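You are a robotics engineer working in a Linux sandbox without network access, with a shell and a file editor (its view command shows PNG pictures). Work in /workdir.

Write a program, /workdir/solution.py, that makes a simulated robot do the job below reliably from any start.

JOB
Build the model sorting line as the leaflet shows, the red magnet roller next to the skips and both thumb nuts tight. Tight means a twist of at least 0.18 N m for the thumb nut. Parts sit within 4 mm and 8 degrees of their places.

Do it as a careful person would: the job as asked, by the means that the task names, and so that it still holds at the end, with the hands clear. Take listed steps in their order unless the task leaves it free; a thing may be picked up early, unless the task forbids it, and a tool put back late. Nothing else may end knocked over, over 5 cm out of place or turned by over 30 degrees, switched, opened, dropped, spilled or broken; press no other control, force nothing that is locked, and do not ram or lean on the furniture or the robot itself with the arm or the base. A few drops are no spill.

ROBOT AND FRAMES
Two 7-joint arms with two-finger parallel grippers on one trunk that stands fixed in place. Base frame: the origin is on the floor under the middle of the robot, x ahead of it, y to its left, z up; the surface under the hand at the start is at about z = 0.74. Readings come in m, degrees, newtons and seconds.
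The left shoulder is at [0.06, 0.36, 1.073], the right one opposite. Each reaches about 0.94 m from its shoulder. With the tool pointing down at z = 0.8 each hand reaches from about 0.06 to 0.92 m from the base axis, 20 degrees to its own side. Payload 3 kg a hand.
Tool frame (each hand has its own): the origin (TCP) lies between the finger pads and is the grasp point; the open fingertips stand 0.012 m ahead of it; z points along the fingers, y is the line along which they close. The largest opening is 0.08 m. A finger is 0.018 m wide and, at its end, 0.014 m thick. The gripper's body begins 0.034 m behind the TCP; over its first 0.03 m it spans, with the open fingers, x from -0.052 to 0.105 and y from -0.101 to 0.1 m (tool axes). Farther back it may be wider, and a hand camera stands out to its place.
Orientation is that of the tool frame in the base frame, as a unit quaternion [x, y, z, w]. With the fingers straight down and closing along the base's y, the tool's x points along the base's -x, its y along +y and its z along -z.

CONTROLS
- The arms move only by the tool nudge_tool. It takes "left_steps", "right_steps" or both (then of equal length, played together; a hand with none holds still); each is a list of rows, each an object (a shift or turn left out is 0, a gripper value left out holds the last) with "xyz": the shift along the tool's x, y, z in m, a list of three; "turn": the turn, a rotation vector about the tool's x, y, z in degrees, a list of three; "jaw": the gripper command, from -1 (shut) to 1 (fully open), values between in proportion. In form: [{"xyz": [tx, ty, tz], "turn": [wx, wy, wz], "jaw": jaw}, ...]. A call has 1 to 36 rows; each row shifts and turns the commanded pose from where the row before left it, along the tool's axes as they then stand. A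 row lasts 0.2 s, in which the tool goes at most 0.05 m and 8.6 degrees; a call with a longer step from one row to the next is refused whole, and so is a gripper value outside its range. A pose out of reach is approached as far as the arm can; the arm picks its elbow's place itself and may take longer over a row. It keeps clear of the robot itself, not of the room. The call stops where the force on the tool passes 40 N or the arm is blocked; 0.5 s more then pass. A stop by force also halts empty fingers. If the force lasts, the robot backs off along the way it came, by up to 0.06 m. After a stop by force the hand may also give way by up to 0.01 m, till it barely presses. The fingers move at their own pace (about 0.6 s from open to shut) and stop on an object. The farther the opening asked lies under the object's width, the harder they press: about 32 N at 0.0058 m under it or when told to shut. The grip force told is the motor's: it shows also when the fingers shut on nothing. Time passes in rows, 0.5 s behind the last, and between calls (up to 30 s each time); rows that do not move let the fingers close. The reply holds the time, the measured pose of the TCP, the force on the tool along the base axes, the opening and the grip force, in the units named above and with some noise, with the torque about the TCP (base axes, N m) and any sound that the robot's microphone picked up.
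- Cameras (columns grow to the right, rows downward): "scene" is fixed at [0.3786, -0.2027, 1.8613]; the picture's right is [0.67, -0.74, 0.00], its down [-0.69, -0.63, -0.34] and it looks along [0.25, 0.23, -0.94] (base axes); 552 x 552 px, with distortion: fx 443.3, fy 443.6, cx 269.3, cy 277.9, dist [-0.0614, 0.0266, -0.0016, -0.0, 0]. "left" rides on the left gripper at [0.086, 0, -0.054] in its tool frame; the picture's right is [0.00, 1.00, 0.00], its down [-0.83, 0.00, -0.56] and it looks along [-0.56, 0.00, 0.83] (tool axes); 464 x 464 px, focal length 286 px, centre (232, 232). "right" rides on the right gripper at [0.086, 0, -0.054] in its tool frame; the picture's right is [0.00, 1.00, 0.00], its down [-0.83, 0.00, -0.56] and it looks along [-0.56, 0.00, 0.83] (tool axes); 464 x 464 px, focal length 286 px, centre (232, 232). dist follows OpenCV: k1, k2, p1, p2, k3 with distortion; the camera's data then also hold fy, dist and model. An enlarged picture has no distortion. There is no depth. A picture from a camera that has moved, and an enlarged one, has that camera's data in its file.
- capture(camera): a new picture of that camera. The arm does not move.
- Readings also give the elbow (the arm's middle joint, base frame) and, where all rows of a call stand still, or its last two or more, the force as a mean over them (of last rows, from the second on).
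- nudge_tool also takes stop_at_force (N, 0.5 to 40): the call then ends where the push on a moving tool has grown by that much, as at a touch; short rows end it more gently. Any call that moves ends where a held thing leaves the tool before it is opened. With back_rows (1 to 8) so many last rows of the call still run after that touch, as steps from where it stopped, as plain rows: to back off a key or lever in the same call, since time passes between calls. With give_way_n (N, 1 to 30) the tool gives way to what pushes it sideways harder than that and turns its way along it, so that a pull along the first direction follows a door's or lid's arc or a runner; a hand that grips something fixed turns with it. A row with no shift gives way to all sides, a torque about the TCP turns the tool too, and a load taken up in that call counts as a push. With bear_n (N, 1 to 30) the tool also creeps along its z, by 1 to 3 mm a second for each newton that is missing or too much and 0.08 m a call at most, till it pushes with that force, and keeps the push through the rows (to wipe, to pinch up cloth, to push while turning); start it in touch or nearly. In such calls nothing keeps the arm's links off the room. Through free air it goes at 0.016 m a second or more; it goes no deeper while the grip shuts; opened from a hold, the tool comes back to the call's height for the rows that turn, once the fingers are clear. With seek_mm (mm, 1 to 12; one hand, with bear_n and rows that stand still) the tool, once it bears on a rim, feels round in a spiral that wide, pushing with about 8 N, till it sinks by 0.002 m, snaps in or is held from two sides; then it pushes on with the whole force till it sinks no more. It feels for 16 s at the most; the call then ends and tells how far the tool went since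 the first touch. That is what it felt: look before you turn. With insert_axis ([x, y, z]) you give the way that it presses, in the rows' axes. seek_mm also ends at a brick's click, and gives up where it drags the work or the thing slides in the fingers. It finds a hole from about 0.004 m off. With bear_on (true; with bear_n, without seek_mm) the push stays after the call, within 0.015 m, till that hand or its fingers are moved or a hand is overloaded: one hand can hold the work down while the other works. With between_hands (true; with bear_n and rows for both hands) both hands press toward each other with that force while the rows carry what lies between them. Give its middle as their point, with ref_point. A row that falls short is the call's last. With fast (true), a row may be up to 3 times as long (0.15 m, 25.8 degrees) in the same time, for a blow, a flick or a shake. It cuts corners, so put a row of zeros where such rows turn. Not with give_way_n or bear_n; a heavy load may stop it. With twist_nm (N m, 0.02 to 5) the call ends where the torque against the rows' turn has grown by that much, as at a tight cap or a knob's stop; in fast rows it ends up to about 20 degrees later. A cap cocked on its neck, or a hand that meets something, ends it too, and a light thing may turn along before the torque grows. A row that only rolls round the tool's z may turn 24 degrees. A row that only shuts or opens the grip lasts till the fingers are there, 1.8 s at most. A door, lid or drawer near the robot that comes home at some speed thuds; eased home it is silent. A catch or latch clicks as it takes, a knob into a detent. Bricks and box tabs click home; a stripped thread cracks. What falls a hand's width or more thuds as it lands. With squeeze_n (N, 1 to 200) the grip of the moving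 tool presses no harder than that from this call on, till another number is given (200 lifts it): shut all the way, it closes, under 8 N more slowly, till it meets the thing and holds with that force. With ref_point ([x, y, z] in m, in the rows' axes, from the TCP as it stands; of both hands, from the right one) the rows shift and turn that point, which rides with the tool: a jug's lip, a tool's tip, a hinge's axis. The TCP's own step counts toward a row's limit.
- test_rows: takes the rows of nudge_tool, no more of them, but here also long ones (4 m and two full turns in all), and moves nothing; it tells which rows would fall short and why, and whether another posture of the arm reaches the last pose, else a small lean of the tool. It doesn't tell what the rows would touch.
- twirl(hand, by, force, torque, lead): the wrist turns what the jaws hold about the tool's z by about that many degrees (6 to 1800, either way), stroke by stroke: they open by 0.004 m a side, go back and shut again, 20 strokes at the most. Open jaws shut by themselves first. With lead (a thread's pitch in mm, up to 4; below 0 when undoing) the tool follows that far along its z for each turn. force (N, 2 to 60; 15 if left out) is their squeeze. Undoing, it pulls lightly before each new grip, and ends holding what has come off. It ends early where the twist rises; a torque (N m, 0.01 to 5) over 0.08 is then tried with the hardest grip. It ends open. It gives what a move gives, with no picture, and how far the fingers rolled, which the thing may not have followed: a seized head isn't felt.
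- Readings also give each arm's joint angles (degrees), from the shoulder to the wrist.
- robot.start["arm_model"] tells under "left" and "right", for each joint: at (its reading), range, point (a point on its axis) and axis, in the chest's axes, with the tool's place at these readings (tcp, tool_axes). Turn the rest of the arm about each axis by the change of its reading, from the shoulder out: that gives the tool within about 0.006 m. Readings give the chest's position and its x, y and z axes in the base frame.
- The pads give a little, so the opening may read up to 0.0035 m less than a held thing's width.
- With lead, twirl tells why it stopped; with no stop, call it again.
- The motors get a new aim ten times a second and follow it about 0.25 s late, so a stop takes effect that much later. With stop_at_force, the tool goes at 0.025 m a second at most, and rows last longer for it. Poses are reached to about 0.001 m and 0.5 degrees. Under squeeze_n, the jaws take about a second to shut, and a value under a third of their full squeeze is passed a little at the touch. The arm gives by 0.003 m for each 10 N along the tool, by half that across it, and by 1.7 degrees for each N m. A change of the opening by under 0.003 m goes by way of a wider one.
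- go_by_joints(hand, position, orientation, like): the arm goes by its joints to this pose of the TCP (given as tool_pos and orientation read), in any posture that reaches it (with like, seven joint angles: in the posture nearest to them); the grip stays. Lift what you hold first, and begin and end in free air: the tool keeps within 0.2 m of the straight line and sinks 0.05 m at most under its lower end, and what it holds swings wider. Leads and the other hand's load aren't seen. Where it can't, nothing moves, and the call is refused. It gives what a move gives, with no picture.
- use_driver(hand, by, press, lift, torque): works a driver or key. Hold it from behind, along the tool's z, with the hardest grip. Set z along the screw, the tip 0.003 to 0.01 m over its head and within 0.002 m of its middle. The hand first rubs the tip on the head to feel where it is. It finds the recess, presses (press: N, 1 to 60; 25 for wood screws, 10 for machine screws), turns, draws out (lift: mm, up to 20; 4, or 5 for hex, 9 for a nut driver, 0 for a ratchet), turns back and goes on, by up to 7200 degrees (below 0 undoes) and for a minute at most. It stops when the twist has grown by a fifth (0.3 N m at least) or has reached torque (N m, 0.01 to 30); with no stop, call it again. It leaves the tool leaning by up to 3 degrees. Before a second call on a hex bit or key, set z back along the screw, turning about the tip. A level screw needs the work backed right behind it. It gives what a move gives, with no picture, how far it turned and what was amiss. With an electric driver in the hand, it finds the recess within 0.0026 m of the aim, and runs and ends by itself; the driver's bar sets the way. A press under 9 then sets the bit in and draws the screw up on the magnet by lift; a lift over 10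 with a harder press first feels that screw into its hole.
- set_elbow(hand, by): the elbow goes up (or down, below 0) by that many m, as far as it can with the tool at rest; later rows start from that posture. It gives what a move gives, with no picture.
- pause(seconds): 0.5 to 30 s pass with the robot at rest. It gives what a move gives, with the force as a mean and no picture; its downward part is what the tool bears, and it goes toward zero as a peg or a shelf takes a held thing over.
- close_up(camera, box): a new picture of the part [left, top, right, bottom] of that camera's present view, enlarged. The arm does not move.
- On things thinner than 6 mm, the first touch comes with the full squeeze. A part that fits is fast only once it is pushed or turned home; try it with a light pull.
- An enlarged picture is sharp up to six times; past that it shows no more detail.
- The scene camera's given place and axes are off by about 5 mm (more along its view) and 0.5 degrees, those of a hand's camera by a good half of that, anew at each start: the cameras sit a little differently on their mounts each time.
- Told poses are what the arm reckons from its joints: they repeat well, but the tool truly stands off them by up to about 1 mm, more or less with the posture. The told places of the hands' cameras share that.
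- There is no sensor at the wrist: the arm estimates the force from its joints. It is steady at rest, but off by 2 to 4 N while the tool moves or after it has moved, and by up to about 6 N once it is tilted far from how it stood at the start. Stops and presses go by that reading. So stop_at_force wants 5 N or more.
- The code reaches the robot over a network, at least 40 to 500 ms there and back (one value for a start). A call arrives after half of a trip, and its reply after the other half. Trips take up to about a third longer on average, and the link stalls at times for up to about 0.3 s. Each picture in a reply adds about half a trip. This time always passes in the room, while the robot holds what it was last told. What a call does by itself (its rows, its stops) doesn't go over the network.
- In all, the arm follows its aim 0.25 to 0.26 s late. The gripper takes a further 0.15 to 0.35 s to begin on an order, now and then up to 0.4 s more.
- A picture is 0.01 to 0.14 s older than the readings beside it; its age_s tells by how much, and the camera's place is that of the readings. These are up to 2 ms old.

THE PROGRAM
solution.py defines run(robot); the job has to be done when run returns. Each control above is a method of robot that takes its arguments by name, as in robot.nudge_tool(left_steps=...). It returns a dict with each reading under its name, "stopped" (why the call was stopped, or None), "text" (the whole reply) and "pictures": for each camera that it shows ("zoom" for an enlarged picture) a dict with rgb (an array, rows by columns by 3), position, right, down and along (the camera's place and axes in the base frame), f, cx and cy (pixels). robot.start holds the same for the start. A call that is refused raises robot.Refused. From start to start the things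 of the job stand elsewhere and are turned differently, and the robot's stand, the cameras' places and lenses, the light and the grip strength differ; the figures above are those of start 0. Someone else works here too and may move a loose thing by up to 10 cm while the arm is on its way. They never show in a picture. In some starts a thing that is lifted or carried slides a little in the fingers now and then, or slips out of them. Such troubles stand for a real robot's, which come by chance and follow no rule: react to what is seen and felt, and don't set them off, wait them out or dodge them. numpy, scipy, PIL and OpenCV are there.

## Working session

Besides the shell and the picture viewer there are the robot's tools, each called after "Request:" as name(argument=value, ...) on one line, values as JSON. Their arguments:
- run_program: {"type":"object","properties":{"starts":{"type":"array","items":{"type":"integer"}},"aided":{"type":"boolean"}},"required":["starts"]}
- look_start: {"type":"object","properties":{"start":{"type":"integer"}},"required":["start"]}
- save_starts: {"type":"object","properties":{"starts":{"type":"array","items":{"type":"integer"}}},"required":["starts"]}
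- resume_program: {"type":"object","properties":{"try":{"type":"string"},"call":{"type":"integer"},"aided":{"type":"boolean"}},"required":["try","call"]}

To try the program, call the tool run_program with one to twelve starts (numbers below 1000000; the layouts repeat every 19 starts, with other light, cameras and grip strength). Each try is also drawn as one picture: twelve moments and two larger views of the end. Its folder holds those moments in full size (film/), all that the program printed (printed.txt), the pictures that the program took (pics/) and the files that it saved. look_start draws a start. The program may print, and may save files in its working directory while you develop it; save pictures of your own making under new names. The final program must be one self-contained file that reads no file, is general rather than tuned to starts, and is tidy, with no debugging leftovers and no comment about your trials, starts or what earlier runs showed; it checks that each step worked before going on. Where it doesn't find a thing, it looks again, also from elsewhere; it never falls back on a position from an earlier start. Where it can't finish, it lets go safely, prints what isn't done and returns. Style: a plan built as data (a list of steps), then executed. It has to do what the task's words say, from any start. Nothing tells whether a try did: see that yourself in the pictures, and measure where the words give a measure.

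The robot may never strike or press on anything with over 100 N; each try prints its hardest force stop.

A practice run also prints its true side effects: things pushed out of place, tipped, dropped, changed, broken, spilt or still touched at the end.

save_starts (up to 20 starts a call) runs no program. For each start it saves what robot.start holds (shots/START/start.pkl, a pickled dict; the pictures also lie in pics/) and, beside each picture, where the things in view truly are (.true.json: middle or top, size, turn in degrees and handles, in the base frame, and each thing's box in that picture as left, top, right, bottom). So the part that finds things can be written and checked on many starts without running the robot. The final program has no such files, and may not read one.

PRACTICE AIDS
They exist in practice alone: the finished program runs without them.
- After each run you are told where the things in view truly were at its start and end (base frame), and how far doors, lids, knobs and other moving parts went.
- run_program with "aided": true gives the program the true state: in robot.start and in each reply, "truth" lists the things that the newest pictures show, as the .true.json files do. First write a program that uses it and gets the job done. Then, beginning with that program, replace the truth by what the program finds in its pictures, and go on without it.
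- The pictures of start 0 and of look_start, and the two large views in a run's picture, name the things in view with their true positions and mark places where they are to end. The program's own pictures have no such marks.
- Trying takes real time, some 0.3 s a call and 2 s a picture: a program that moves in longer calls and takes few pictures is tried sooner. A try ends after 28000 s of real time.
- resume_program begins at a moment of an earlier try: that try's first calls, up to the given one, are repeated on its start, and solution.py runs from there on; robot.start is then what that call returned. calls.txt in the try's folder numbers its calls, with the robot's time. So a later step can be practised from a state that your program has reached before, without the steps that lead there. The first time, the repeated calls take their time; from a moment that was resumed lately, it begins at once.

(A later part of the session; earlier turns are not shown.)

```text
truly, at the end (base frame, m): side frame middle [0.772, 0.275, 0.779], turned -90.0 degrees; pillar middle [0.815, -0.31, 0.79], turned -90.0 degrees; green skip middle [0.73, -0.235, 0.768], turned -90.0 degrees; side frame middle [0.828, 0.275, 0.779], turned -90.0 degrees; pillar middle [0.815, -0.37, 0.79], turned -90.0 degrees; yellow skip middle [0.708, -0.31, 0.768], turned -61.0 degrees; roller middle [0.675, 0.354, 0.762], turned -90.0 degrees; roller middle [0.675, 0.274, 0.762], turned -90.0 degrees; roller middle [0.675, 0.234, 0.762], turned -90.0 degrees; roller middle [0.675, 0.194, 0.762], turned -90.0 degrees; magnet roller middle [0.675, 0.314, 0.762], turned -90.0 degrees; feed chute middle [0.905, -0.326, 0.79], turned -85.0 degrees; camera bridge middle [0.601, -0.386, 0.764], turned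 -95.0 degrees; thumb nut middle [0.561, -0.214, 0.756], turned -144.0 degrees; thumb nut middle [0.613, -0.333, 0.756], turned 58.0 degrees; orange t-shirt middle [0.654, 0.557, 0.77], its own corners (two of the hem, then the upper outer ends) [[0.686, 0.568, 0.748], [0.66, 0.575, 0.741], [0.596, 0.643, 0.741], [0.681, 0.457, 0.742]], the middle of its top edge [0.61, 0.54, 0.742], 22% lying open
Traceback (most recent call last):
  File "solution.py", line 2163, in run
    try: (globals().get('dev_run') or _run)(robot)
         ~~~~~~~~~~~~~~~~~~~~~~~~~~~~~~~~~~^^^^^^^
  File "solution.py", line 2026, in run
    job.get_bearings()
    ~~~~~~~~~~~~~~~~^^
  File "solution.py", line 1681, in get_bearings
    if not self.find_base(first):
           ~~~~~~~~~~~~~~^^^^^^^
  File "solution.py", line 1704, in find_base
    fit = arm.calibrate(view, rough)
  File "solution.py", line 2046, in <lambda>
    setattr(obj, name, lambda *a, **k: f(old, *a, **k))
                                       ~^^^^^^^^^^^^^^
  File "solution.py", line 2093, in _
    b = old(s, view, base); log(s.name, 'mount', tw(inverse(NOMINAL_MOUNT) @ s.mount), 'base', tw(b.place), round(b.support, 2)); snap('calib', view, [(BASE, b.place)]); return b
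                            ~~~^^^^^^^^^^^^^^^^^^^^^^^^^^^^^^^^^^^^^^^^^^^^^^^^^^^^^^^^^^^^^^^^^^^^^^^^^^^^^^^^^^^^^^^^^^^^^^^^^
  File "solution.py", line 2042, in log
    with open('log.txt', 'a') as f: print(f'[{DEV["n"]}]', *a, file=f)
                                    ~~~~~^^^^^^^^^^^^^^^^^^^^^^^^^^^^^
TypeError: print() got an unexpected keyword argument 'file'

During handling of the above exception, another exception occurred:

Traceback (most recent call last):
  File "solution.py", line 2182, in run
    _run2(robot); log('JMAX', DEV.get('jmax'))
    ~~~~~^^^^^^^
  File "solution.py", line 2164, in run
    except (Exception, KeyboardInterrupt): log(traceback.format_exc()[-900:])
                                           ~~~^^^^^^^^^^^^^^^^^^^^^^^^^^^^^^^
  File "solution.py", line 2042, in log
    with open('log.txt', 'a') as f: print(f'[{DEV["n"]}]', *a, file=f)
                                    ~~~~~^^^^^^^^^^^^^^^^^^^^^^^^^^^^^
TypeError: print() got an unexpected keyword argument 'file'

start 194: the program crashed; ended at 14 s after 8 calls; force stops 0; side effects: none; picture: runs/036_start194/film.png
truly, at the start (base frame, m): side frame middle [0.772, 0.275, 0.779], turned -90.0 degrees; pillar middle [0.815, -0.31, 0.79], turned -90.0 degrees; green skip middle [0.73, -0.235, 0.768], turned -90.0 degrees; side frame middle [0.828, 0.275, 0.779], turned -90.0 degrees; pillar middle [0.815, -0.37, 0.79], turned -90.0 degrees; yellow skip middle [0.75, -0.328, 0.768], turned -95.0 degrees; roller middle [0.675, 0.355, 0.762], turned -90.0 degrees; roller middle [0.675, 0.275, 0.762], turned -90.0 degrees; roller middle [0.675, 0.235, 0.762], turned -90.0 degrees; roller middle [0.675, 0.195, 0.762], turned -90.0 degrees; magnet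 roller middle [0.675, 0.315, 0.762], turned -90.0 degrees; feed chute middle [0.83, -0.12, 0.798], turned -78.0 degrees; camera bridge middle [0.593, -0.336, 0.763], turned 13.0 degrees; thumb nut middle [0.65, -0.235, 0.756], turned -90.0 degrees; thumb nut middle [0.65, -0.305, 0.756], turned -90.0 degrees; orange t-shirt middle [0.654, 0.557, 0.77], its own corners (two of the hem, then the upper outer ends) [[0.686, 0.568, 0.748], [0.66, 0.575, 0.741], [0.596, 0.643, 0.741], [0.681, 0.457, 0.742]], the middle of its top edge [0.61, 0.54, 0.742], 22% lying open
truly, at the end (base frame, m): side frame middle [0.772, 0.275, 0.779], turned -90.0 degrees; pillar middle [0.815, -0.31, 0.79], turned -90.0 degrees; green skip middle [0.73, -0.235, 0.768], turned -90.0 degrees; side frame middle [0.828, 0.275, 0.779], turned -90.0 degrees; pillar middle [0.815, -0.37, 0.79], turned -90.0 degrees; yellow skip middle [0.75, -0.328, 0.768], turned -95.0 degrees; roller middle [0.675, 0.355, 0.762], turned -90.0 degrees; roller middle [0.675, 0.275, 0.762], turned -90.0 degrees; roller middle [0.675, 0.235, 0.762], turned -90.0 degrees; roller middle [0.675, 0.195, 0.762], turned -90.0 degrees; magnet roller middle [0.675, 0.315, 0.762], turned -90.0 degrees; feed chute middle [0.83, -0.12, 0.798], turned -78.0 degrees; camera bridge middle [0.593, -0.336, 0.763], turned 13.0 degrees; thumb nut middle [0.65, -0.235, 0.756], turned -90.0 degrees; thumb nut middle [0.65, -0.305, 0.756], turned -90.0 degrees; orange t-shirt middle [0.654, 0.557, 0.77], its own corners (two of the hem, then the upper outer ends) [[0.686, 0.568, 0.748], [0.66, 0.575, 0.741], [0.596, 0.643, 0.741], [0.681, 0.457, 0.742]], the middle of its top edge [0.61, 0.54, 0.742], 22% lying open
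Traceback (most recent call last):
  File "solution.py", line 2163, in run
    try: (globals().get('dev_run') or _run)(robot)
         ~~~~~~~~~~~~~~~~~~~~~~~~~~~~~~~~~~^^^^^^^
  File "solution.py", line 2026, in run
    job.get_bearings()
    ~~~~~~~~~~~~~~~~^^
  File "solution.py", line 1681, in get_bearings
    if not self.find_base(first):
           ~~~~~~~~~~~~~~^^^^^^^
  File "solution.py", line 1704, in find_base
    fit = arm.calibrate(view, rough)
  File "solution.py", line 2046, in <lambda>
    setattr(obj, name, lambda *a, **k: f(old, *a, **k))
                                       ~^^^^^^^^^^^^^^
  File "solution.py", line 2093, in _
    b = old(s, view, base); log(s.name, 'mount', tw(inverse(NOMINAL_MOUNT) @ s.mount), 'base', tw(b.place), round(b.support, 2)); snap('calib', view, [(BASE, b.place)]); return b
                            ~~~^^^^^^^^^^^^^^^^^^^^^^^^^^^^^^^^^^^^^^^^^^^^^^^^^^^^^^^^^^^^^^^^^^^^^^^^^^^^^^^^^^^^^^^^^^^^^^^^^
  File "solution.py", line 2042, in log
    with open('log.txt', 'a') as f: print(f'[{DEV["n"]}]', *a, file=f)
                                    ~~~~~^^^^^^^^^^^^^^^^^^^^^^^^^^^^^
TypeError: print() got an unexpected keyword argument 'file'

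During handling of the above exception, another exception occurred:

Traceback (most recent call last):
  File "solution.py", line 2182, in run
    _run2(robot); log('JMAX', DEV.get('jmax'))
    ~~~~~^^^^^^^
  File "solution.py", line 2164, in run
    except (Exception, KeyboardInterrupt): log(traceback.format_exc()[-900:])
                                           ~~~^^^^^^^^^^^^^^^^^^^^^^^^^^^^^^^
  File "solution.py", line 2042, in log
    with open('log.txt', 'a') as f: print(f'[{DEV["n"]}]', *a, file=f)
                                    ~~~~~^^^^^^^^^^^^^^^^^^^^^^^^^^^^^
TypeError: print() got an unexpected keyword argument 'file'

start 199: the program crashed; ended at 18 s after 8 calls; force stops 0; side effects: none; picture: runs/036_start199/film.png
truly, at the start (base frame, m): side frame middle [0.772, 0.325, 0.779], turned -90.0 degrees; pillar middle [0.815, -0.26, 0.79], turned -90.0 degrees; green skip middle [0.712, -0.186, 0.768], turned -112.0 degrees; side frame middle [0.828, 0.325, 0.779], turned -90.0 degrees; pillar middle [0.815, -0.32, 0.79], turned -90.0 degrees; yellow skip middle [0.73, -0.26, 0.768], turned -90.0 degrees; roller middle [0.675, 0.404, 0.762], turned -90.0 degrees; roller middle [0.675, 0.324, 0.762], turned -90.0 degrees; roller middle [0.675, 0.284, 0.762], turned -90.0 degrees; roller middle [0.675, 0.244, 0.762], turned -90.0 degrees; magnet roller middle [0.675, 0.364, 0.762], turned -90.0 degrees; feed chute middle [0.903, -0.263, 0.79], turned 121.0 degrees; camera bridge middle [0.695, -0.327, 0.767], turned -90.0 degrees; thumb nut middle [0.585, -0.156, 0.756], turned 61.0 degrees; thumb nut middle [0.574, -0.212, 0.756], turned 159.0 degrees; sorting line base middle [0.65, 0.033, 0.809], turned -90.0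 degrees
truly, at the end (base frame, m): side frame middle [0.772, 0.325, 0.779], turned -90.0 degrees; pillar middle [0.815, -0.26, 0.79], turned -90.0 degrees; green skip middle [0.712, -0.186, 0.768], turned -112.0 degrees; side frame middle [0.828, 0.325, 0.779], turned -90.0 degrees; pillar middle [0.815, -0.32, 0.79], turned -90.0 degrees; yellow skip middle [0.73, -0.26, 0.768], turned -90.0 degrees; roller middle [0.675, 0.404, 0.762], turned -90.0 degrees; roller middle [0.675, 0.324, 0.762], turned -90.0 degrees; roller middle [0.675, 0.284, 0.762], turned -90.0 degrees; roller middle [0.675, 0.244, 0.762], turned -90.0 degrees; magnet roller middle [0.675, 0.364, 0.762], turned -90.0 degrees; feed chute middle [0.903, -0.263, 0.79], turned 121.0 degrees; camera bridge middle [0.695, -0.327, 0.767], turned -90.0 degrees; thumb nut middle [0.585, -0.156, 0.756], turned 61.0 degrees; thumb nut middle [0.574, -0.212, 0.756], turned 159.0 degrees; orange t-shirt middle [0.654, 0.607, 0.77], its own corners (two of the hem, then the upper outer ends) [[0.686, 0.618, 0.748], [0.66, 0.625, 0.741], [0.596, 0.693, 0.741], [0.681, 0.507, 0.742]], the middle of its top edge [0.61, 0.59, 0.742], 22% lying open
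Traceback (most recent call last):
  File "solution.py", line 2163, in run
    try: (globals().get('dev_run') or _run)(robot)
         ~~~~~~~~~~~~~~~~~~~~~~~~~~~~~~~~~~^^^^^^^
  File "solution.py", line 2026, in run
    job.get_bearings()
    ~~~~~~~~~~~~~~~~^^
  File "solution.py", line 1681, in get_bearings
    if not self.find_base(first):
           ~~~~~~~~~~~~~~^^^^^^^
  File "solution.py", line 1704, in find_base
    fit = arm.calibrate(view, rough)
  File "solution.py", line 2046, in <lambda>
    setattr(obj, name, lambda *a, **k: f(old, *a, **k))
                                       ~^^^^^^^^^^^^^^
  File "solution.py", line 2093, in _
    b = old(s, view, base); log(s.name, 'mount', tw(inverse(NOMINAL_MOUNT) @ s.mount), 'base', tw(b.place), round(b.support, 2)); snap('calib', view, [(BASE, b.place)]); return b
                            ~~~^^^^^^^^^^^^^^^^^^^^^^^^^^^^^^^^^^^^^^^^^^^^^^^^^^^^^^^^^^^^^^^^^^^^^^^^^^^^^^^^^^^^^^^^^^^^^^^^^
  File "solution.py", line 2042, in log
    with open('log.txt', 'a') as f: print(f'[{DEV["n"]}]', *a, file=f)
                                    ~~~~~^^^^^^^^^^^^^^^^^^^^^^^^^^^^^
TypeError: print() got an unexpected keyword argument 'file'

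During handling of the above exception, another exception occurred:

Traceback (most recent call last):
  File "solution.py", line 2182, in run
    _run2(robot); log('JMAX', DEV.get('jmax'))
    ~~~~~^^^^^^^
  File "solution.py", line 2164, in run
    except (Exception, KeyboardInterrupt): log(traceback.format_exc()[-900:])
                                           ~~~^^^^^^^^^^^^^^^^^^^^^^^^^^^^^^^
  File "solution.py", line 2042, in log
    with open('log.txt', 'a') as f: print(f'[{DEV["n"]}]', *a, file=f)
                                    ~~~~~^^^^^^^^^^^^^^^^^^^^^^^^^^^^^
TypeError: print() got an unexpected keyword argument 'file'

start 201: the program crashed; ended at 19 s after 10 calls; force stops 0; side effects: none; picture: runs/036_start201/film.png
truly, at the start (base frame, m): side frame middle [0.822, 0.225, 0.779], turned -90.0 degrees; pillar middle [0.865, -0.36, 0.79], turned -90.0 degrees; green skip middle [0.78, -0.285, 0.768], turned -90.0 degrees; side frame middle [0.878, 0.225, 0.779], turned -90.0 degrees; pillar middle [0.865, -0.42, 0.79], turned -90.0 degrees; yellow skip middle [0.768, -0.371, 0.768], turned -161.0 degrees; roller middle [0.725, 0.305, 0.762], turned -90.0 degrees; roller middle [0.725, 0.225, 0.762], turned -90.0 degrees; roller middle [0.725, 0.185, 0.762], turned -90.0 degrees; roller middle [0.725, 0.145, 0.762], turned -90.0 degrees; magnet roller middle [0.725, 0.265, 0.762], turned -90.0 degrees; feed chute middle [0.835, -0.148, 0.798], turned -63.0 degrees; camera bridge middle [0.913, -0.502, 0.756], turned 63.0 degrees; thumb nut middle [0.63, -0.279, 0.756], turned 28.0 degrees; thumb nut middle [0.6, -0.351, 0.751], turned -62.0 degrees; sorting line base middle [0.7, -0.067, 0.809], turned -90.0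 degrees
truly, at the end (base frame, m): side frame middle [0.822, 0.225, 0.779], turned -90.0 degrees; pillar middle [0.865, -0.36, 0.79], turned -90.0 degrees; green skip middle [0.78, -0.285, 0.768], turned -90.0 degrees; side frame middle [0.878, 0.225, 0.779], turned -90.0 degrees; pillar middle [0.865, -0.42, 0.79], turned -90.0 degrees; yellow skip middle [0.768, -0.371, 0.768], turned -161.0 degrees; roller middle [0.725, 0.305, 0.762], turned -90.0 degrees; roller middle [0.725, 0.225, 0.762], turned -90.0 degrees; roller middle [0.725, 0.185, 0.762], turned -90.0 degrees; roller middle [0.725, 0.145, 0.762], turned -90.0 degrees; magnet roller middle [0.725, 0.265, 0.762], turned -90.0 degrees; feed chute middle [0.835, -0.148, 0.798], turned -63.0 degrees; camera bridge middle [0.913, -0.502, 0.756], turned 63.0 degrees; thumb nut middle [0.63, -0.279, 0.756], turned 28.0 degrees; thumb nut middle [0.6, -0.351, 0.751], turned -62.0 degrees; orange t-shirt middle [0.704, 0.507, 0.77], its own corners (two of the hem, then the upper outer ends) [[0.736, 0.518, 0.748], [0.71, 0.525, 0.741], [0.646, 0.593, 0.741], [0.731, 0.407, 0.742]], the middle of its top edge [0.66, 0.49, 0.742], 22% lying open
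Traceback (most recent call last):
  File "solution.py", line 2163, in run
    try: (globals().get('dev_run') or _run)(robot)
         ~~~~~~~~~~~~~~~~~~~~~~~~~~~~~~~~~~^^^^^^^
  File "solution.py", line 2026, in run
    job.get_bearings()
    ~~~~~~~~~~~~~~~~^^
  File "solution.py", line 1681, in get_bearings
    if not self.find_base(first):
           ~~~~~~~~~~~~~~^^^^^^^
  File "solution.py", line 1704, in find_base
    fit = arm.calibrate(view, rough)
  File "solution.py", line 2046, in <lambda>
    setattr(obj, name, lambda *a, **k: f(old, *a, **k))
                                       ~^^^^^^^^^^^^^^
  File "solution.py", line 2093, in _
    b = old(s, view, base); log(s.name, 'mount', tw(inverse(NOMINAL_MOUNT) @ s.mount), 'base', tw(b.place), round(b.support, 2)); snap('calib', view, [(BASE, b.place)]); return b
                            ~~~^^^^^^^^^^^^^^^^^^^^^^^^^^^^^^^^^^^^^^^^^^^^^^^^^^^^^^^^^^^^^^^^^^^^^^^^^^^^^^^^^^^^^^^^^^^^^^^^^
  File "solution.py", line 2042, in log
    with open('log.txt', 'a') as f: print(f'[{DEV["n"]}]', *a, file=f)
                                    ~~~~~^^^^^^^^^^^^^^^^^^^^^^^^^^^^^
TypeError: print() got an unexpected keyword argument 'file'

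During handling of the above exception, another exception occurred:

Traceback (most recent call last):
  File "solution.py", line 2182, in run
    _run2(robot); log('JMAX', DEV.get('jmax'))
    ~~~~~^^^^^^^
  File "solution.py", line 2164, in run
    except (Exception, KeyboardInterrupt): log(traceback.format_exc()[-900:])
                                           ~~~^^^^^^^^^^^^^^^^^^^^^^^^^^^^^^^
  File "solution.py", line 2042, in log
    with open('log.txt', 'a') as f: print(f'[{DEV["n"]}]', *a, file=f)
                                    ~~~~~^^^^^^^^^^^^^^^^^^^^^^^^^^^^^
TypeError: print() got an unexpected keyword argument 'file'
```

```bash
cd /workdir; cat mk.sh; tail -30 dev/drop.py; ls runs | tail -5; wc -l src/*.py
```

```text
#!/bin/bash
# mk.sh [extra dev files]: builds solution.py with hooks; "mk.sh final" builds it without
cd /workdir
if [ "$1" = final ]; then cat src/[0-9]*.py > solution.py; else cat src/[0-9]*.py dev/hooks.py "$@" > solution.py; fi
python3 -m py_compile solution.py
        if s.opening < max(s.held.grasp.width - 6 * MM, s.held.grasp.width / 3): raise s.loss('slipped out of the fingers')
        raise Setback('drop failed')
    return old(s, rows, **limits)
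for _n in ('put_down', 'hand_over', 'make_room', 'drag'):
    @wrap(Job, _n)
    def _(old, s, *a, _n=_n, **k):
        t0 = time.process_time(); log('>>', _n, k); r = old(s, *a, **k); log('<<', _n, bool(r), f'{time.process_time() - t0:.1f}s'); return r

@wrap(Job, 'lower')
def _(old, s, arm, step, stance):
    key = ('low', step.kind.name, step.where)
    if key not in DEV['dropped'] and (DEV['dropped'].add(key) or DEV['rng'].random() < 0.03):
        h = step.depth + DEV['rng'].uniform(-4, 12)
        arm.move([lifted(stance.tool, step.depth + 12)], step=10); arm.glide([lifted(stance.tool, h)], step=3, stop_at_force=8)
        arm.call('nudge_tool', **{f'{arm.name}_steps': [{'jaw': jaw(stance.opening)}, {}]}); log('FORCED DROP at seat', step.kind.name, round(h - step.depth, 1))
        e = arm.loss('slipped out of the fingers'); arm.glide(way_out(arm.tool)); raise e
    return old(s, arm, step, stance)

@wrap(Job, 'work')
def _(old, s):
    s.todo = s.todo[:15]
    while s.todo:
        try: old(s)
        except Impasse as e:
            st = s.todo[0]; log('IMPASSE', st.kind.name, e); print('IMPASSE', st.kind.name, e); s.finish()
            gone = {FRAME: (ROLLER, MAGNET_ROLLER), PILLAR: (BRIDGE, NUT), BRIDGE: (NUT,)}.get(st.kind, ())
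            s.todo, s.setbacks, s.tried = [x for x in s.todo[1:] if x.kind not in gone], [], []
_print = print
def print(*a):
    if not str(a[0]).startswith('Setback'): _print(*a)
036_start191
036_start192
036_start194
036_start199
036_start201
    18 src/00_head.py
   235 src/10_geometry.py
   238 src/20_shapes.py
   289 src/30_vision.py
   265 src/40_arm.py
   281 src/50_bench.py
   257 src/60_planner.py
   450 src/70_job.py
  2033 total
```

```bash
cd /workdir; head -n -3 dev/drop.py > /tmp/d.py && cp /tmp/d.py dev/drop.py; tail -3 dev/drop.py; ./mk.sh final; diff -r src work/src_035 && echo same; cat src/00_head.py src/10_geometry.py src/20_shapes.py
```

```text
            st = s.todo[0]; log('IMPASSE', st.kind.name, e); print('IMPASSE', st.kind.name, e); s.finish()
            gone = {FRAME: (ROLLER, MAGNET_ROLLER), PILLAR: (BRIDGE, NUT), BRIDGE: (NUT,)}.get(st.kind, ())
            s.todo, s.setbacks, s.tried = [x for x in s.todo[1:] if x.kind not in gone], [], []
same
"""Builds the model sorting line.

Each part is found by fitting its shape to the hand cameras' pictures, taken with a grasp that
suits both where it lies and where it goes, measured again in the fingers, and set into its
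place under a force limit. The order of work is the leaflet's, listed in PLAN.
"""

import contextlib
import copy
import functools
import itertools
from typing import NamedTuple

import cv2
import numpy as np
from scipy.spatial import ConvexHull
from scipy.spatial.transform import Rotation

# ---------------------------------------------------------------------------
# Geometry
# ---------------------------------------------------------------------------

MM = 0.001
X, Y, Z = np.eye(3)


def pose(position=(0, 0, 0), rotation=None):
    """A rigid motion as a 4 x 4 matrix."""
    result = np.eye(4)
    result[:3, 3] = position
    if rotation is not None:
        result[:3, :3] = rotation
    return result


def shift(x=0.0, y=0.0, z=0.0):
    """A translation given in mm."""
    return pose(np.array([x, y, z]) * MM)


def turn(axis, degrees):
    return pose(rotation=Rotation.from_rotvec(unit(axis) * np.radians(degrees)).as_matrix())


def inverse(motion):
    return pose(-motion[:3, :3].T @ motion[:3, 3], motion[:3, :3].T)


def moved(motion, points):
    return np.asarray(points) @ motion[:3, :3].T + motion[:3, 3]


def from_twist(twist):
    return pose(twist[:3], Rotation.from_rotvec(twist[3:]).as_matrix())


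def to_twist(motion):
    return np.r_[motion[:3, 3], Rotation.from_matrix(motion[:3, :3]).as_rotvec()]


def unit(vectors):
    vectors = np.asarray(vectors, float)
    return vectors / np.maximum(np.linalg.norm(vectors, axis=-1, keepdims=True), 1e-12)


def angle_between(a, b):
    return float(np.degrees(np.arccos(np.clip(unit(a) @ unit(b), -1, 1))))


def gap(a, b):
    """Distance (m) and turn (degrees) between two poses."""
    twist = to_twist(inverse(a) @ b)
    return float(np.linalg.norm(twist[:3])), float(np.degrees(np.linalg.norm(twist[3:])))


def turned_about(motion, rotation, centre=None):
    """The pose after a base-frame rotation about a point, by default its own origin."""
    centre = motion[:3, 3] if centre is None else centre
    return pose(centre) @ rotation @ pose(-centre) @ motion


def aligning(a, b):
    """The smallest rotation that takes direction a to direction b."""
    axis = np.cross(a, b)
    if np.linalg.norm(axis) < 1e-9:
        axis = np.cross(a, X if abs(unit(a)[0]) < 0.9 else Y)
    return turn(axis, angle_between(a, b))


def lifted(motion, mm):
    return shift(z=mm) @ motion


def wrapped(degrees):
    return (degrees + 180) % 360 - 180


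def ramp(values, zero, one):
    return np.clip((values - zero) / (one - zero), 0, 1)


def firmness(mm, degrees, frame=np.eye(4)):
    """The inverse covariance of a pose that may be off so far along and about the axes of a frame on it."""
    back = inverse(frame)
    carry = np.kron(np.eye(2), back[:3, :3])
    carry[:3, 3:] = np.cross(back[:3, 3], back[:3, :3].T).T
    carry /= np.r_[np.broadcast_to(mm, 3) * MM, np.radians(np.broadcast_to(degrees, 3))][:, None]
    return carry.T @ carry


class Solid:
    """A convex piece of a thing, made from corner points given in mm."""

    def __init__(self, corners, paint=None):
        corners = np.asarray(corners, float) * MM
        hull = ConvexHull(corners)
        self.paint = paint
        self.corners = corners[hull.vertices]
        self.planes = hull.equations[np.unique(hull.equations.round(5), axis=0, return_index=True)[1]]
        self.triangles = corners[hull.simplices]
        self.edges = []
        for face, neighbours in enumerate(hull.neighbors):
            for opposite, other in enumerate(neighbours):
                normals = hull.equations[[face, other], :3]
                if other > face and normals[0] @ normals[1] < 0.99999:
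                    self.edges.append((*corners[np.delete(hull.simplices[face], opposite)], *normals))

    def blocks(self, eye, points):
        """Which of the straight lines from the eye to the points pass through the solid."""
        near = self.planes[:, :3] @ eye + self.planes[:, 3]
        far = points @ self.planes[:, :3].T + self.planes[:, 3]
        with np.errstate(divide="ignore", invalid="ignore"):
            crossing = near / (near - far)
        enter = np.where(near > 0, np.where(far < 0, crossing, 2), 0).max(axis=1)
        leave = np.where((near <= 0) & (far > 0), crossing, 1).min(axis=1)
        return enter < leave

    def skin(self):
        """Points that cover the surface."""
        patches, spacing = [], 3 * MM
        for triangle in self.triangles:
            sides = np.linalg.norm(triangle - np.roll(triangle, 1, axis=0), axis=1)
            a, b, apex = np.roll(triangle, 1 - sides.argmin(), axis=0)
            for level in np.linspace(0, 1, int(sides.max() / spacing) + 2):
                across = np.linspace(0, 1, int(sides.min() * level / spacing) + 2)[:, None]
                patches.append(apex + level * (a + across * (b - a) - apex))
        points = np.vstack([self.corners] + patches)
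        return points[np.unique(np.round(points / (0.7 * spacing)).astype(int), axis=0, return_index=True)[1]]


def box(xs, ys, zs, paint=None, radius=0.0):
    """A box between the given limits, its edges rounded by the radius."""
    ball = unit([d for d in itertools.product((0, 0.4, 1), repeat=3) if max(d) == 1]) if radius else np.zeros((1, 3))
    corners = []
    for sides in itertools.product((0, 1), repeat=3):
        outward = np.array(sides) * 2 - 1
        corner = np.array([sorted(limits)[side] for limits, side in zip((xs, ys, zs), sides)])
        corners.append(corner + (ball - 1) * outward * radius)
    return Solid(np.vstack(corners), paint)


def extruded(outline, axis, limits, paint=None):
    """A convex outline in the two other axes, drawn out along one axis."""
    return Solid([np.insert(np.array(point, float), axis, limit) for point in outline for limit in limits], paint)


def circle(radius, centre=(0, 0), sides=32):
    angles = np.arange(sides) * 2 * np.pi / sides
    return np.c_[np.cos(angles), np.sin(angles)] * radius + centre


def rectangle(xs, ys):
    return np.array([(xs[0], ys[0]), (xs[1], ys[0]), (xs[1], ys[1]), (xs[0], ys[1])], float)


def lathed(profile, axis=2, centre=(0, 0), paint=None, sides=32):
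    """A convex body of revolution from (radius, height) pairs."""
    return Solid([np.insert(point, axis, height) for radius, height in profile
                  for point in circle(radius, centre, sides)], paint)


class Shape:
    """A thing's solids, and sample points on the edges that a camera can find.

    Outline samples lie between two faces of a painted solid. Rim samples lie round an
    opening (outline, height, facing up or down) whose inside looks darker than its face.
    Steps are edges (two ends, two normals) behind which the same paint lies in shade.
    A hollow thing has a body of its own, which the fingers have to keep clear of.
    """

    def __init__(self, solids, openings=(), body=None, steps=(), spacing=1.5 * MM):
        self.solids, self.body, self.steps = solids, body or solids, steps
        self.corners = np.vstack([solid.corners for solid in solids])
        self.centre = (self.corners.min(axis=0) + self.corners.max(axis=0)) / 2
        self.radius = np.linalg.norm(self.corners - self.centre, axis=1).max()
        edges = [(*edge, solid.paint) for solid in solids if solid.paint for edge in solid.edges]
        edges += [(*edge, "step") for edge in steps]
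        for outline, height, facing in openings:
            points = np.c_[outline, np.full(len(outline), height)] * MM
            for a, b in zip(points, np.roll(points, -1, axis=0)):
                edges.append((a, b, Z * facing, unit(np.cross(b - a, Z)), "rim"))
        rows, paints = [], []
        for a, b, first, second, paint in edges:
            length = np.linalg.norm(b - a)
            count = max(1, round(length / spacing))
            for fraction in (np.arange(count) + 0.5) / count:
                rows.append(np.r_[a + fraction * (b - a), (b - a) / length, first, second, length / count])
                paints.append(paint)
        rows = np.array(rows).reshape(-1, 13)
        self.points, self.tangents, self.first, self.second = np.split(rows[:, :12], 4, axis=1)
        self.lengths, self.paints = rows[:, 12], np.array(paints)

    def blocks(self, eye, points, paint=None):
        hit = np.zeros(len(points), bool)
        rays = points - eye
        along = np.clip((self.centre - eye) @ rays.T / (rays * rays).sum(axis=1), 0, 1)
        close = np.linalg.norm(eye + along[:, None] * rays - self.centre, axis=1) < self.radius
        if close.any():
            for solid in self.solids:
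                if paint is None or solid.paint == paint:
                    hit[close] |= solid.blocks(eye, points[close])
        return hit


class Obstacles:
    """Placed shapes that a moving one is to keep clear of."""

    def __init__(self, items):
        solids = [(solid, place) for shape, place in items for solid in shape.body]
        self.planes = [solid.planes @ inverse(place) for solid, place in solids]
        corners = [moved(place, solid.corners) for solid, place in solids]
        self.low = np.array([points.min(axis=0) for points in corners]).reshape(-1, 3)
        self.high = np.array([points.max(axis=0) for points in corners]).reshape(-1, 3)

    def clearance(self, items, enough):
        """The least gap (m) to the placed shapes, counted up to enough."""
        least = enough
        for solid, place in ((solid, place) for shape, place in items for solid in shape.body):
            corners = moved(place, solid.corners)
            near = (self.low < corners.max(axis=0) + least) & (self.high > corners.min(axis=0) - least)
            near = np.flatnonzero(near.all(axis=1))
            skin = moved(place, solid.skin) if len(near) else None
            for index in near:
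                points = skin[((skin > self.low[index] - least) & (skin < self.high[index] + least)).all(axis=1)]
                if len(points):
                    planes = self.planes[index]
                    least = min(least, (points @ planes[:, :3].T + planes[:, 3]).max(axis=1).min())
                if least <= 0:
                    return 0.0
        return least


# ---------------------------------------------------------------------------
# The gripper and the kit (sizes in mm)
# ---------------------------------------------------------------------------

COLOURS = {
    "blue": (22, 52, 112), "teal": (10, 125, 120), "green": (45, 120, 30), "yellow": (200, 155, 10),
    "orange": (215, 105, 12), "red": (190, 35, 25), "black": (30, 30, 30), "white": (180, 166, 147),
    "slate": (80, 87, 92), "wood": (194, 160, 109),
}

DOWN = np.diag([-1.0, 1.0, -1.0, 1.0])
NOMINAL_MOUNT = shift(86, 0, -53.7) @ turn(Y, -34.22) @ turn(Z, 90)
WIDEST = 80 * MM

PAD_SIDE = [(side * x, z) for side in (-1, 1) for x, z in ((9, -5), (9, 8), (8.4, 10.1), (7, 11.5), (5, 12))]
OPEN_PADS = Shape([extruded(PAD_SIDE, 1, (side * 40, side * 49.5), "black") for side in (-1, 1)], spacing=0.7 * MM)
SHANK = Solid([(x, y, z) for half, ys, z in ((9.5, (8, 14), -4), (10.5, (13, 25.5), -25), (10.5, (13, 25.5), -35))
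               for x in (-half, half) for y in ys])
FINGER = Shape([extruded(PAD_SIDE, 1, (0, 14)), SHANK])
HAND = Shape([
    box((-20, 20), (-103, 103), (-108, -34)),
    box((-52, -20), (-17, 17), (-81, -43)),
    extruded([(110, -67), (95, -46), (72, -61), (87, -82)], 1, (-13, 13)),
    extruded([(20, -102), (20, -90), (80, -66), (84, -76)], 1, (-5, 5)),
    box((-45, 45), (-105, 105), (-152, -105)),
    lathed([(46, -105), (65, -150), (65, -290)], sides=12),
])


def fingers(tool, opening):
    return [(FINGER, tool @ turn(Z, side) @ pose(Y * opening / 2)) for side in (0, 180)]


def gripper(tool, opening):
    return [(HAND, tool), *fingers(tool, opening)]


# The base's own frame lies in the middle of its top, with y toward the chute's end.
SLOT_X, SLOT_Y, SKIP_X, SKIP_Y, CHUTE_Y, STUD_X, STUD_Y = 34, 7, 33, -125, 129, 56, 25
RECESS, STUD_TOP, BOARD_TOP, TABLE_TOP = 10, 107.7, -15, -23
NOTCH_PITCH, NOTCH_FLOOR, FRAME_TOP, PILLAR_TOP, BRIDGE_TOP = 36, 45, 56, 85, 8
SIDES = (1, -1)

RECESSES = {(0, CHUTE_Y): (15.55, 15.55), **{(side * SLOT_X, SLOT_Y): (4.5, 90.6) for side in SIDES},
            **{(side * SKIP_X, SKIP_Y): (28, 23) for side in SIDES}}


@functools.cache
def base_shape(filled=()):
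    """The base, without the rims of the recesses that are filled, and with the side frames that stand in it."""
    plate = box((-72, 72), (-155, 155), (BOARD_TOP, 0), "slate")
    profile = [(3, 0), (3, STUD_TOP - 1.5), (1.7, STUD_TOP)]
    studs = [lathed(profile, centre=(side * STUD_X, STUD_Y), paint="steel", sides=24) for side in SIDES]
    rims = [(rectangle((-a, a), (-b, b)) + centre, 0, 1) for centre, (a, b) in RECESSES.items() if centre not in filled]
    seats = [shift(x, y, -RECESS) for x, y in filled if y == SLOT_Y]
    frames = [Solid(moved(seat, solid.corners) / MM, solid.paint) for seat in seats for solid in FRAME.shape.solids]
    steps = [(*moved(seat, step[:2]), *step[2:]) for seat in seats for step in FRAME.shape.steps]
    return Shape([plate, *studs, *frames], rims, steps=steps, spacing=2 * MM)


BASE = base_shape()

# The kit's board holds the base between stops, so its holders have fixed places in that frame.
TABLE = Shape([box((-450, 450), (-800, 800), (TABLE_TOP - 30, TABLE_TOP))])
SLAB = Shape([box((-72, 72), (-155, 155), (BOARD_TOP, -RECESS / 2))])
SPECK = Shape([box((-1, 1), (-1, 1), (-1, 1))])
BOARD = Shape([box((-91, 210), (-393, 407), (TABLE_TOP, BOARD_TOP))])
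HOLDERS = Shape(
    [box(xs, ys, (BOARD_TOP, top)) for xs, ys, top in (
        ((106, 195), (193, 391), -3), ((-12, -4), (190, 393), 0), ((54, 62), (190, 393), 0),
        ((134, 187), (-244, -191), -5), ((5, 15), (-383, -336), -7), ((75, 85), (-383, -336), -7),
        ((162, 168), (-296, -290), 5), ((162, 168), (-356, -350), 5))]
    + [box((x * 50, x * 81), (y * 135, y * 164), (BOARD_TOP, -7)) for x in SIDES for y in SIDES])
LABEL = Shape([box((-83, -65), (284, 393), (BOARD_TOP, BOARD_TOP + 0.2))])

# The leaflet leans behind the board, somewhere along its far edge.
LEAFLET_WIDTH, LEAFLET_FACE = 420, np.array([320, 0, 120]) * MM
LEAFLET = Shape([extruded([(228, TABLE_TOP), (228, -18), (262, 0), (385, 245), (440, TABLE_TOP)], 1,
                          [side * (LEAFLET_WIDTH / 2 + 12) for side in SIDES])])


class Grasp(NamedTuple):
    tool: np.ndarray  # the tool's pose in the part's frame
    width: float
    cost: float
    makeshift: bool = False  # it serves to fetch or turn the part, but not to set it in


def pinches(points, closing, width, approach=-Z, cost=0.0, pitches=(0, 12, 25, 38, 47)):
    """Grasps at the points, either way round and pitched about the line on which the fingers close."""
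    axes = np.c_[np.cross(closing, approach), closing, approach]
    return [Grasp(pose(np.array(point) * MM, axes) @ turn(Z, flip) @ shift(z=4) @ turn(Y, pitch) @ shift(z=-4),
                  width * MM, cost + abs(pitch) / 40)
            for point in points for flip in (0, 180) for pitch in sorted({*pitches, *(-p for p in pitches)})]


def makeshifts(*arguments, **options):
    return [grasp._replace(makeshift=True) for grasp in pinches(*arguments, cost=0.5, **options)]


def turns(axis, count, centre=(0, 0, 0)):
    return [shift(*centre) @ turn(axis, 360 * k / count) @ inverse(shift(*centre)) for k in range(count)]


class Kind:
    """A kind of part: how it looks, may lie and may be held.

    Twins are the motions that leave it looking the same and aliases those that nearly do. Rests
    are the directions in its own frame that may point up, and spindle is the axis of a round part.
    """

    def __init__(self, name, shape, twins, rests, grasps, spindle=None, aliases=()):
        self.name, self.shape, self.twins, self.grasps = name, shape, np.array(twins), grasps
        self.spindle, self.aliases = spindle, aliases
        self.over = turns(X, 2, shape.centre / MM)[1]
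        self.paint = shape.solids[0].paint
        self.rests = [unit(up) for up in rests]

    def resting(self, attitude, spot):
        """The part's pose, turned so, with its middle over the spot and its lowest point as high."""
        middle, lowest = moved(attitude, self.shape.centre), moved(attitude, self.shape.corners)[:, 2].min()
        return pose(spot - np.r_[middle[:2], lowest]) @ attitude

    def off_rest(self, place):
        """By how many degrees a pose is tilted from the nearest way of lying."""
        ups = np.vstack([self.twins[:, :3, :3] @ up for up in self.rests])
        return angle_between(ups[np.argmax(ups @ place[2, :3])], place[2, :3])

    def righted(self, place):
        """The same pose; a round part that is lying is rolled so that its z or y faces up."""
        if self.spindle is None or abs(place[2, :3] @ self.spindle) > 0.9:
            return place
        up = place[2, :3] - self.spindle * (place[2, :3] @ self.spindle)
        return place @ aligning(Y if self.spindle @ Z else Z, up)

    def nearest_twin(self, place, aim):
        """The twin of the aim that lies closest to a pose."""
        twins = aim @ self.twins
        aim = twins[np.einsum("kij,ij->k", twins[:, :3, :3], place[:3, :3]).argmax()]
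        if self.spindle is not None:
            aim = aim @ from_twist(np.r_[0, 0, 0, self.spindle * (to_twist(inverse(aim) @ place)[3:] @ self.spindle)])
        return aim

    def off_seat(self, place, seat):
        """How far (m) and by how many degrees a pose is from a seat; a nut may be turned in any way about its stud."""
        seat = self.nearest_twin(place, seat)
        angle = angle_between(place[:3, 2], seat[:3, 2]) if self is NUT else gap(place, seat)[1]
        return np.linalg.norm(moved(place, self.shape.centre) - moved(seat, self.shape.centre)), angle


def frame_shape():
    cuts = [-90] + [k * NOTCH_PITCH + side * 3.75 for k in range(-2, 3) for side in (-1, 1)] + [90]
    teeth = []
    for a, b in zip(cuts[::2], cuts[1::2]):
        tops = [(y - np.sign(y - (a + b) / 2) * 1.9 * (abs(y) < 90), FRAME_TOP) for y in (a, b)]
        outline = tops + [(y, z) for y in (a, b) for z in (NOTCH_FLOOR - 1, FRAME_TOP - 2.5)]
        teeth.append(extruded(outline, 0, (-3.85, 3.85), "blue"))
    steps = [(a * (0.7, 1, 1), b * (0.7, 1, 1), *normals) for tooth in teeth for a, b, *normals in tooth.edges
             if a[0] != b[0] and a[2] > (FRAME_TOP - 3) * MM and abs(a[1]) < 85 * MM]
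    return Shape([box((-3.85, 3.85), (-90, 90), (0, NOTCH_FLOOR), "blue")] + teeth, steps=steps, spacing=1 * MM)


def roller(name, paint):
    drum = lathed([(9.1, -28), (10, -27.1), (10, 27.1), (9.1, 28)], 0, paint=paint)
    axles = [lathed([(2.8, side * 28), (2.8, side * 41)], 0, paint="steel", sides=16) for side in SIDES]
    grasps = (pinches([(x, 0, 3.5) for x in (0, 6, -6)], Y, 20, pitches=(0, 12))
              + makeshifts([(x, 0, 5) for x in (0, 20, -20)], Y, 20, pitches=(0, 25, 38))
              + makeshifts([(0, y, 16) for y in (0, 4)], X, 56, pitches=(0,)))
    return Kind(name, Shape([drum] + axles), [a @ b for a in turns(X, 36) for b in turns(Z, 2)], [Z], grasps, X)


def skip(name, paint):
    levels = ((25.2, 20.4, 2.6, 0), (26.75, 21.9, 4.2, 1.6), (27.1, 22, 4.2, 39.3), (26.4, 21.3, 3.5, 40))
    hull = Solid([(*(point + np.sign(point.round(6)) * (a - radius, b - radius)), z) for a, b, radius, z in levels
                  for point in moved(turn(Z, 9), np.c_[circle(radius, sides=20), np.zeros(20)])[:, :2]], paint)
    walls = ([box((side * 24.2, side * 27), (-22, 22), (0, 40)) for side in SIDES]
             + [box((-27, 27), (side * 19.3, side * 22), (0, 40)) for side in SIDES]
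             + [box((-27, 27), (-22, 22), (0, 3))])
    grasps = (pinches([(0, 0, 36)], Y, 44) + pinches([(0, 0, 36)], X, 54)
              + pinches([(0, 20.65, 37)], Y, 2.7, cost=0.3, pitches=(0, 12, 25))
              + pinches([(25.6, 0, 37)], X, 2.8, cost=0.3, pitches=(0, 12, 25))
              + makeshifts([(0, 0, 4)], Y, 44, Z) + makeshifts([(0, 0, 4)], X, 54, Z)
              + makeshifts([(22, 0, 12)], Y, 44, -X) + makeshifts([(0, 17, 12)], X, 54, -Y))
    return Kind(name, Shape([hull], [(rectangle((-24.2, 24.2), (-19.3, 19.3)), 40, 1)], walls),
                turns(Z, 2), [Z, X, Y, -Z], grasps, aliases=[turn(Z, 90)])


BASE_PLATE = Kind("base", BASE, turns(Z, 1), [Z], [])
FRAME = Kind("side frame", frame_shape(), turns(Z, 2), [Z, X],
             [grasp for y in (18, 45, 54, 64) for grasp in pinches([(0, y, 48)], X, 8, cost=y / 200, pitches=(0, 12))]
             + makeshifts([(9.9, y, 28) for y in (-54, -18, 18, 54)], Z, FRAME_TOP, -X, pitches=(0,))
             + makeshifts([(11.3, y, 28) for y in (-54, 54)], Z, FRAME_TOP, -X, pitches=(12, 25)),
             aliases=[shift(y=side * NOTCH_PITCH) for side in SIDES])
ROLLER, MAGNET_ROLLER = roller("black roller", "black"), roller("red magnet roller", "red")
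YELLOW_SKIP, GREEN_SKIP = skip("yellow skip", "yellow"), skip("green skip", "green")
CHUTE = Kind(
    "feed chute",
    Shape([box((-14.9, 14.9), (-14.9, 14.9), (0, 62.5), "orange", 1),
           extruded([(25.8, 62.3), (25.8, 86), (-29.7, 63.8), (-29.7, 62.3)], 0, (-22, 22), "orange")]
          + [extruded([(25.8, 62.3), (25.8, 98.7), (-29.7, 77), (-29.7, 62.3)], 0, (side * 22, side * 25), "orange")
             for side in SIDES]),
    turns(Z, 1), [Z, (1, 0, 0.16), (-1, 0, 0.16), (0, -1, 0.17), (0, 1, 0.24), (0, 0.39, -1)],
    pinches([(0, 2, 79), (0, 12, 82)], X, 50) + pinches([(side * 23, -2, 74) for side in SIDES], Y, 55.5, cost=1.5)
    + [grasp for closing in (X, Y)
       for height, pitches in ((14, range(0, 140, 15)), (30, (60, 75, 90, 105)), (45, (60, 75, 90)))
       for grasp in makeshifts([(0, 0, height)], closing, 29.8, Z, pitches=pitches)],
    aliases=turns(Z, 4)[1:])
PILLAR = Kind(
    "pillar",
    Shape([lathed([(10, 0), (10, PILLAR_TOP)], paint="white")],
          [(circle(3.5, sides=16), PILLAR_TOP, 1), (circle(3.5, sides=16), 0, -1)]),
    [a @ b for a in turns(Z, 24) for b in turns(X, 2, (0, 0, PILLAR_TOP / 2))], [Z, Y],
    pinches([(0, 0, 81)], X, 20) + pinches([(0, 3, 81)], X, 20, cost=0.5, pitches=(38, 47))
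    + makeshifts([(0, 4, 12), (0, 4, 35), (0, 7, 5)], X, 20, -Y, pitches=(0, 25, 45)), Z)
BRIDGE = Kind(
    "camera bridge",
    Shape([box((-70, 70), (-12.9, 12.9), (0, BRIDGE_TOP), "teal"),
           box((-17, 17), (-12, 12), (BRIDGE_TOP, 26), "black", 3),
           lathed([(7, 0), (7, -4), (6, -5)], paint="black", sides=24)],
          [(circle(3.85, (side * STUD_X, 0), 16), height, facing) for side in SIDES
           for height, facing in ((BRIDGE_TOP, 1), (0, -1))]),
    turns(Z, 2), [Z, Y, -Z],
    pinches([(0, 0, 22)], Y, 24) + pinches([(0, 0, 22)], X, 34)
    + pinches([(0, side * 5, 24.5) for side in SIDES], X, 34, cost=0.3, pitches=(38, 47, 55))
    + makeshifts([(x, 0, z) for x in (40, 58) for z in (12, 15)], Y, 25.8)
    + makeshifts([(x, 0, -2) for x in (0, 40)], Y, 25.8, Z)
    + makeshifts([(side * 58, 6, 4) for side in SIDES], Z, BRIDGE_TOP, -Y, pitches=(0, 25)))
FLATS = turn(Z, 15)[:3, 1]
NUT = Kind(
    "thumb nut",
    Shape([lathed([(15, 4.5), (15, 16)], paint="black", sides=12), lathed([(7, 0), (7, 4.5)], paint="black", sides=24)],
          [(circle(3.35, sides=16), 16, 1), (circle(3.35, sides=16), 0, -1)], spacing=1 * MM),
    turns(Z, 12), [Z, (0.55, 0.15, 0.82), (0.97, 0.26, 0), -Z],
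    pinches([(0, 0, 16.5)], FLATS, 29) + pinches([(0, 0, 20)], FLATS, 29, cost=0.4)
    + makeshifts([(0, 0, 1.5), (0, 0, -1)], FLATS, 29, Z)
    + makeshifts([FLATS * 6 + Z * 8], Z, 16, -FLATS, pitches=(0,)))
```

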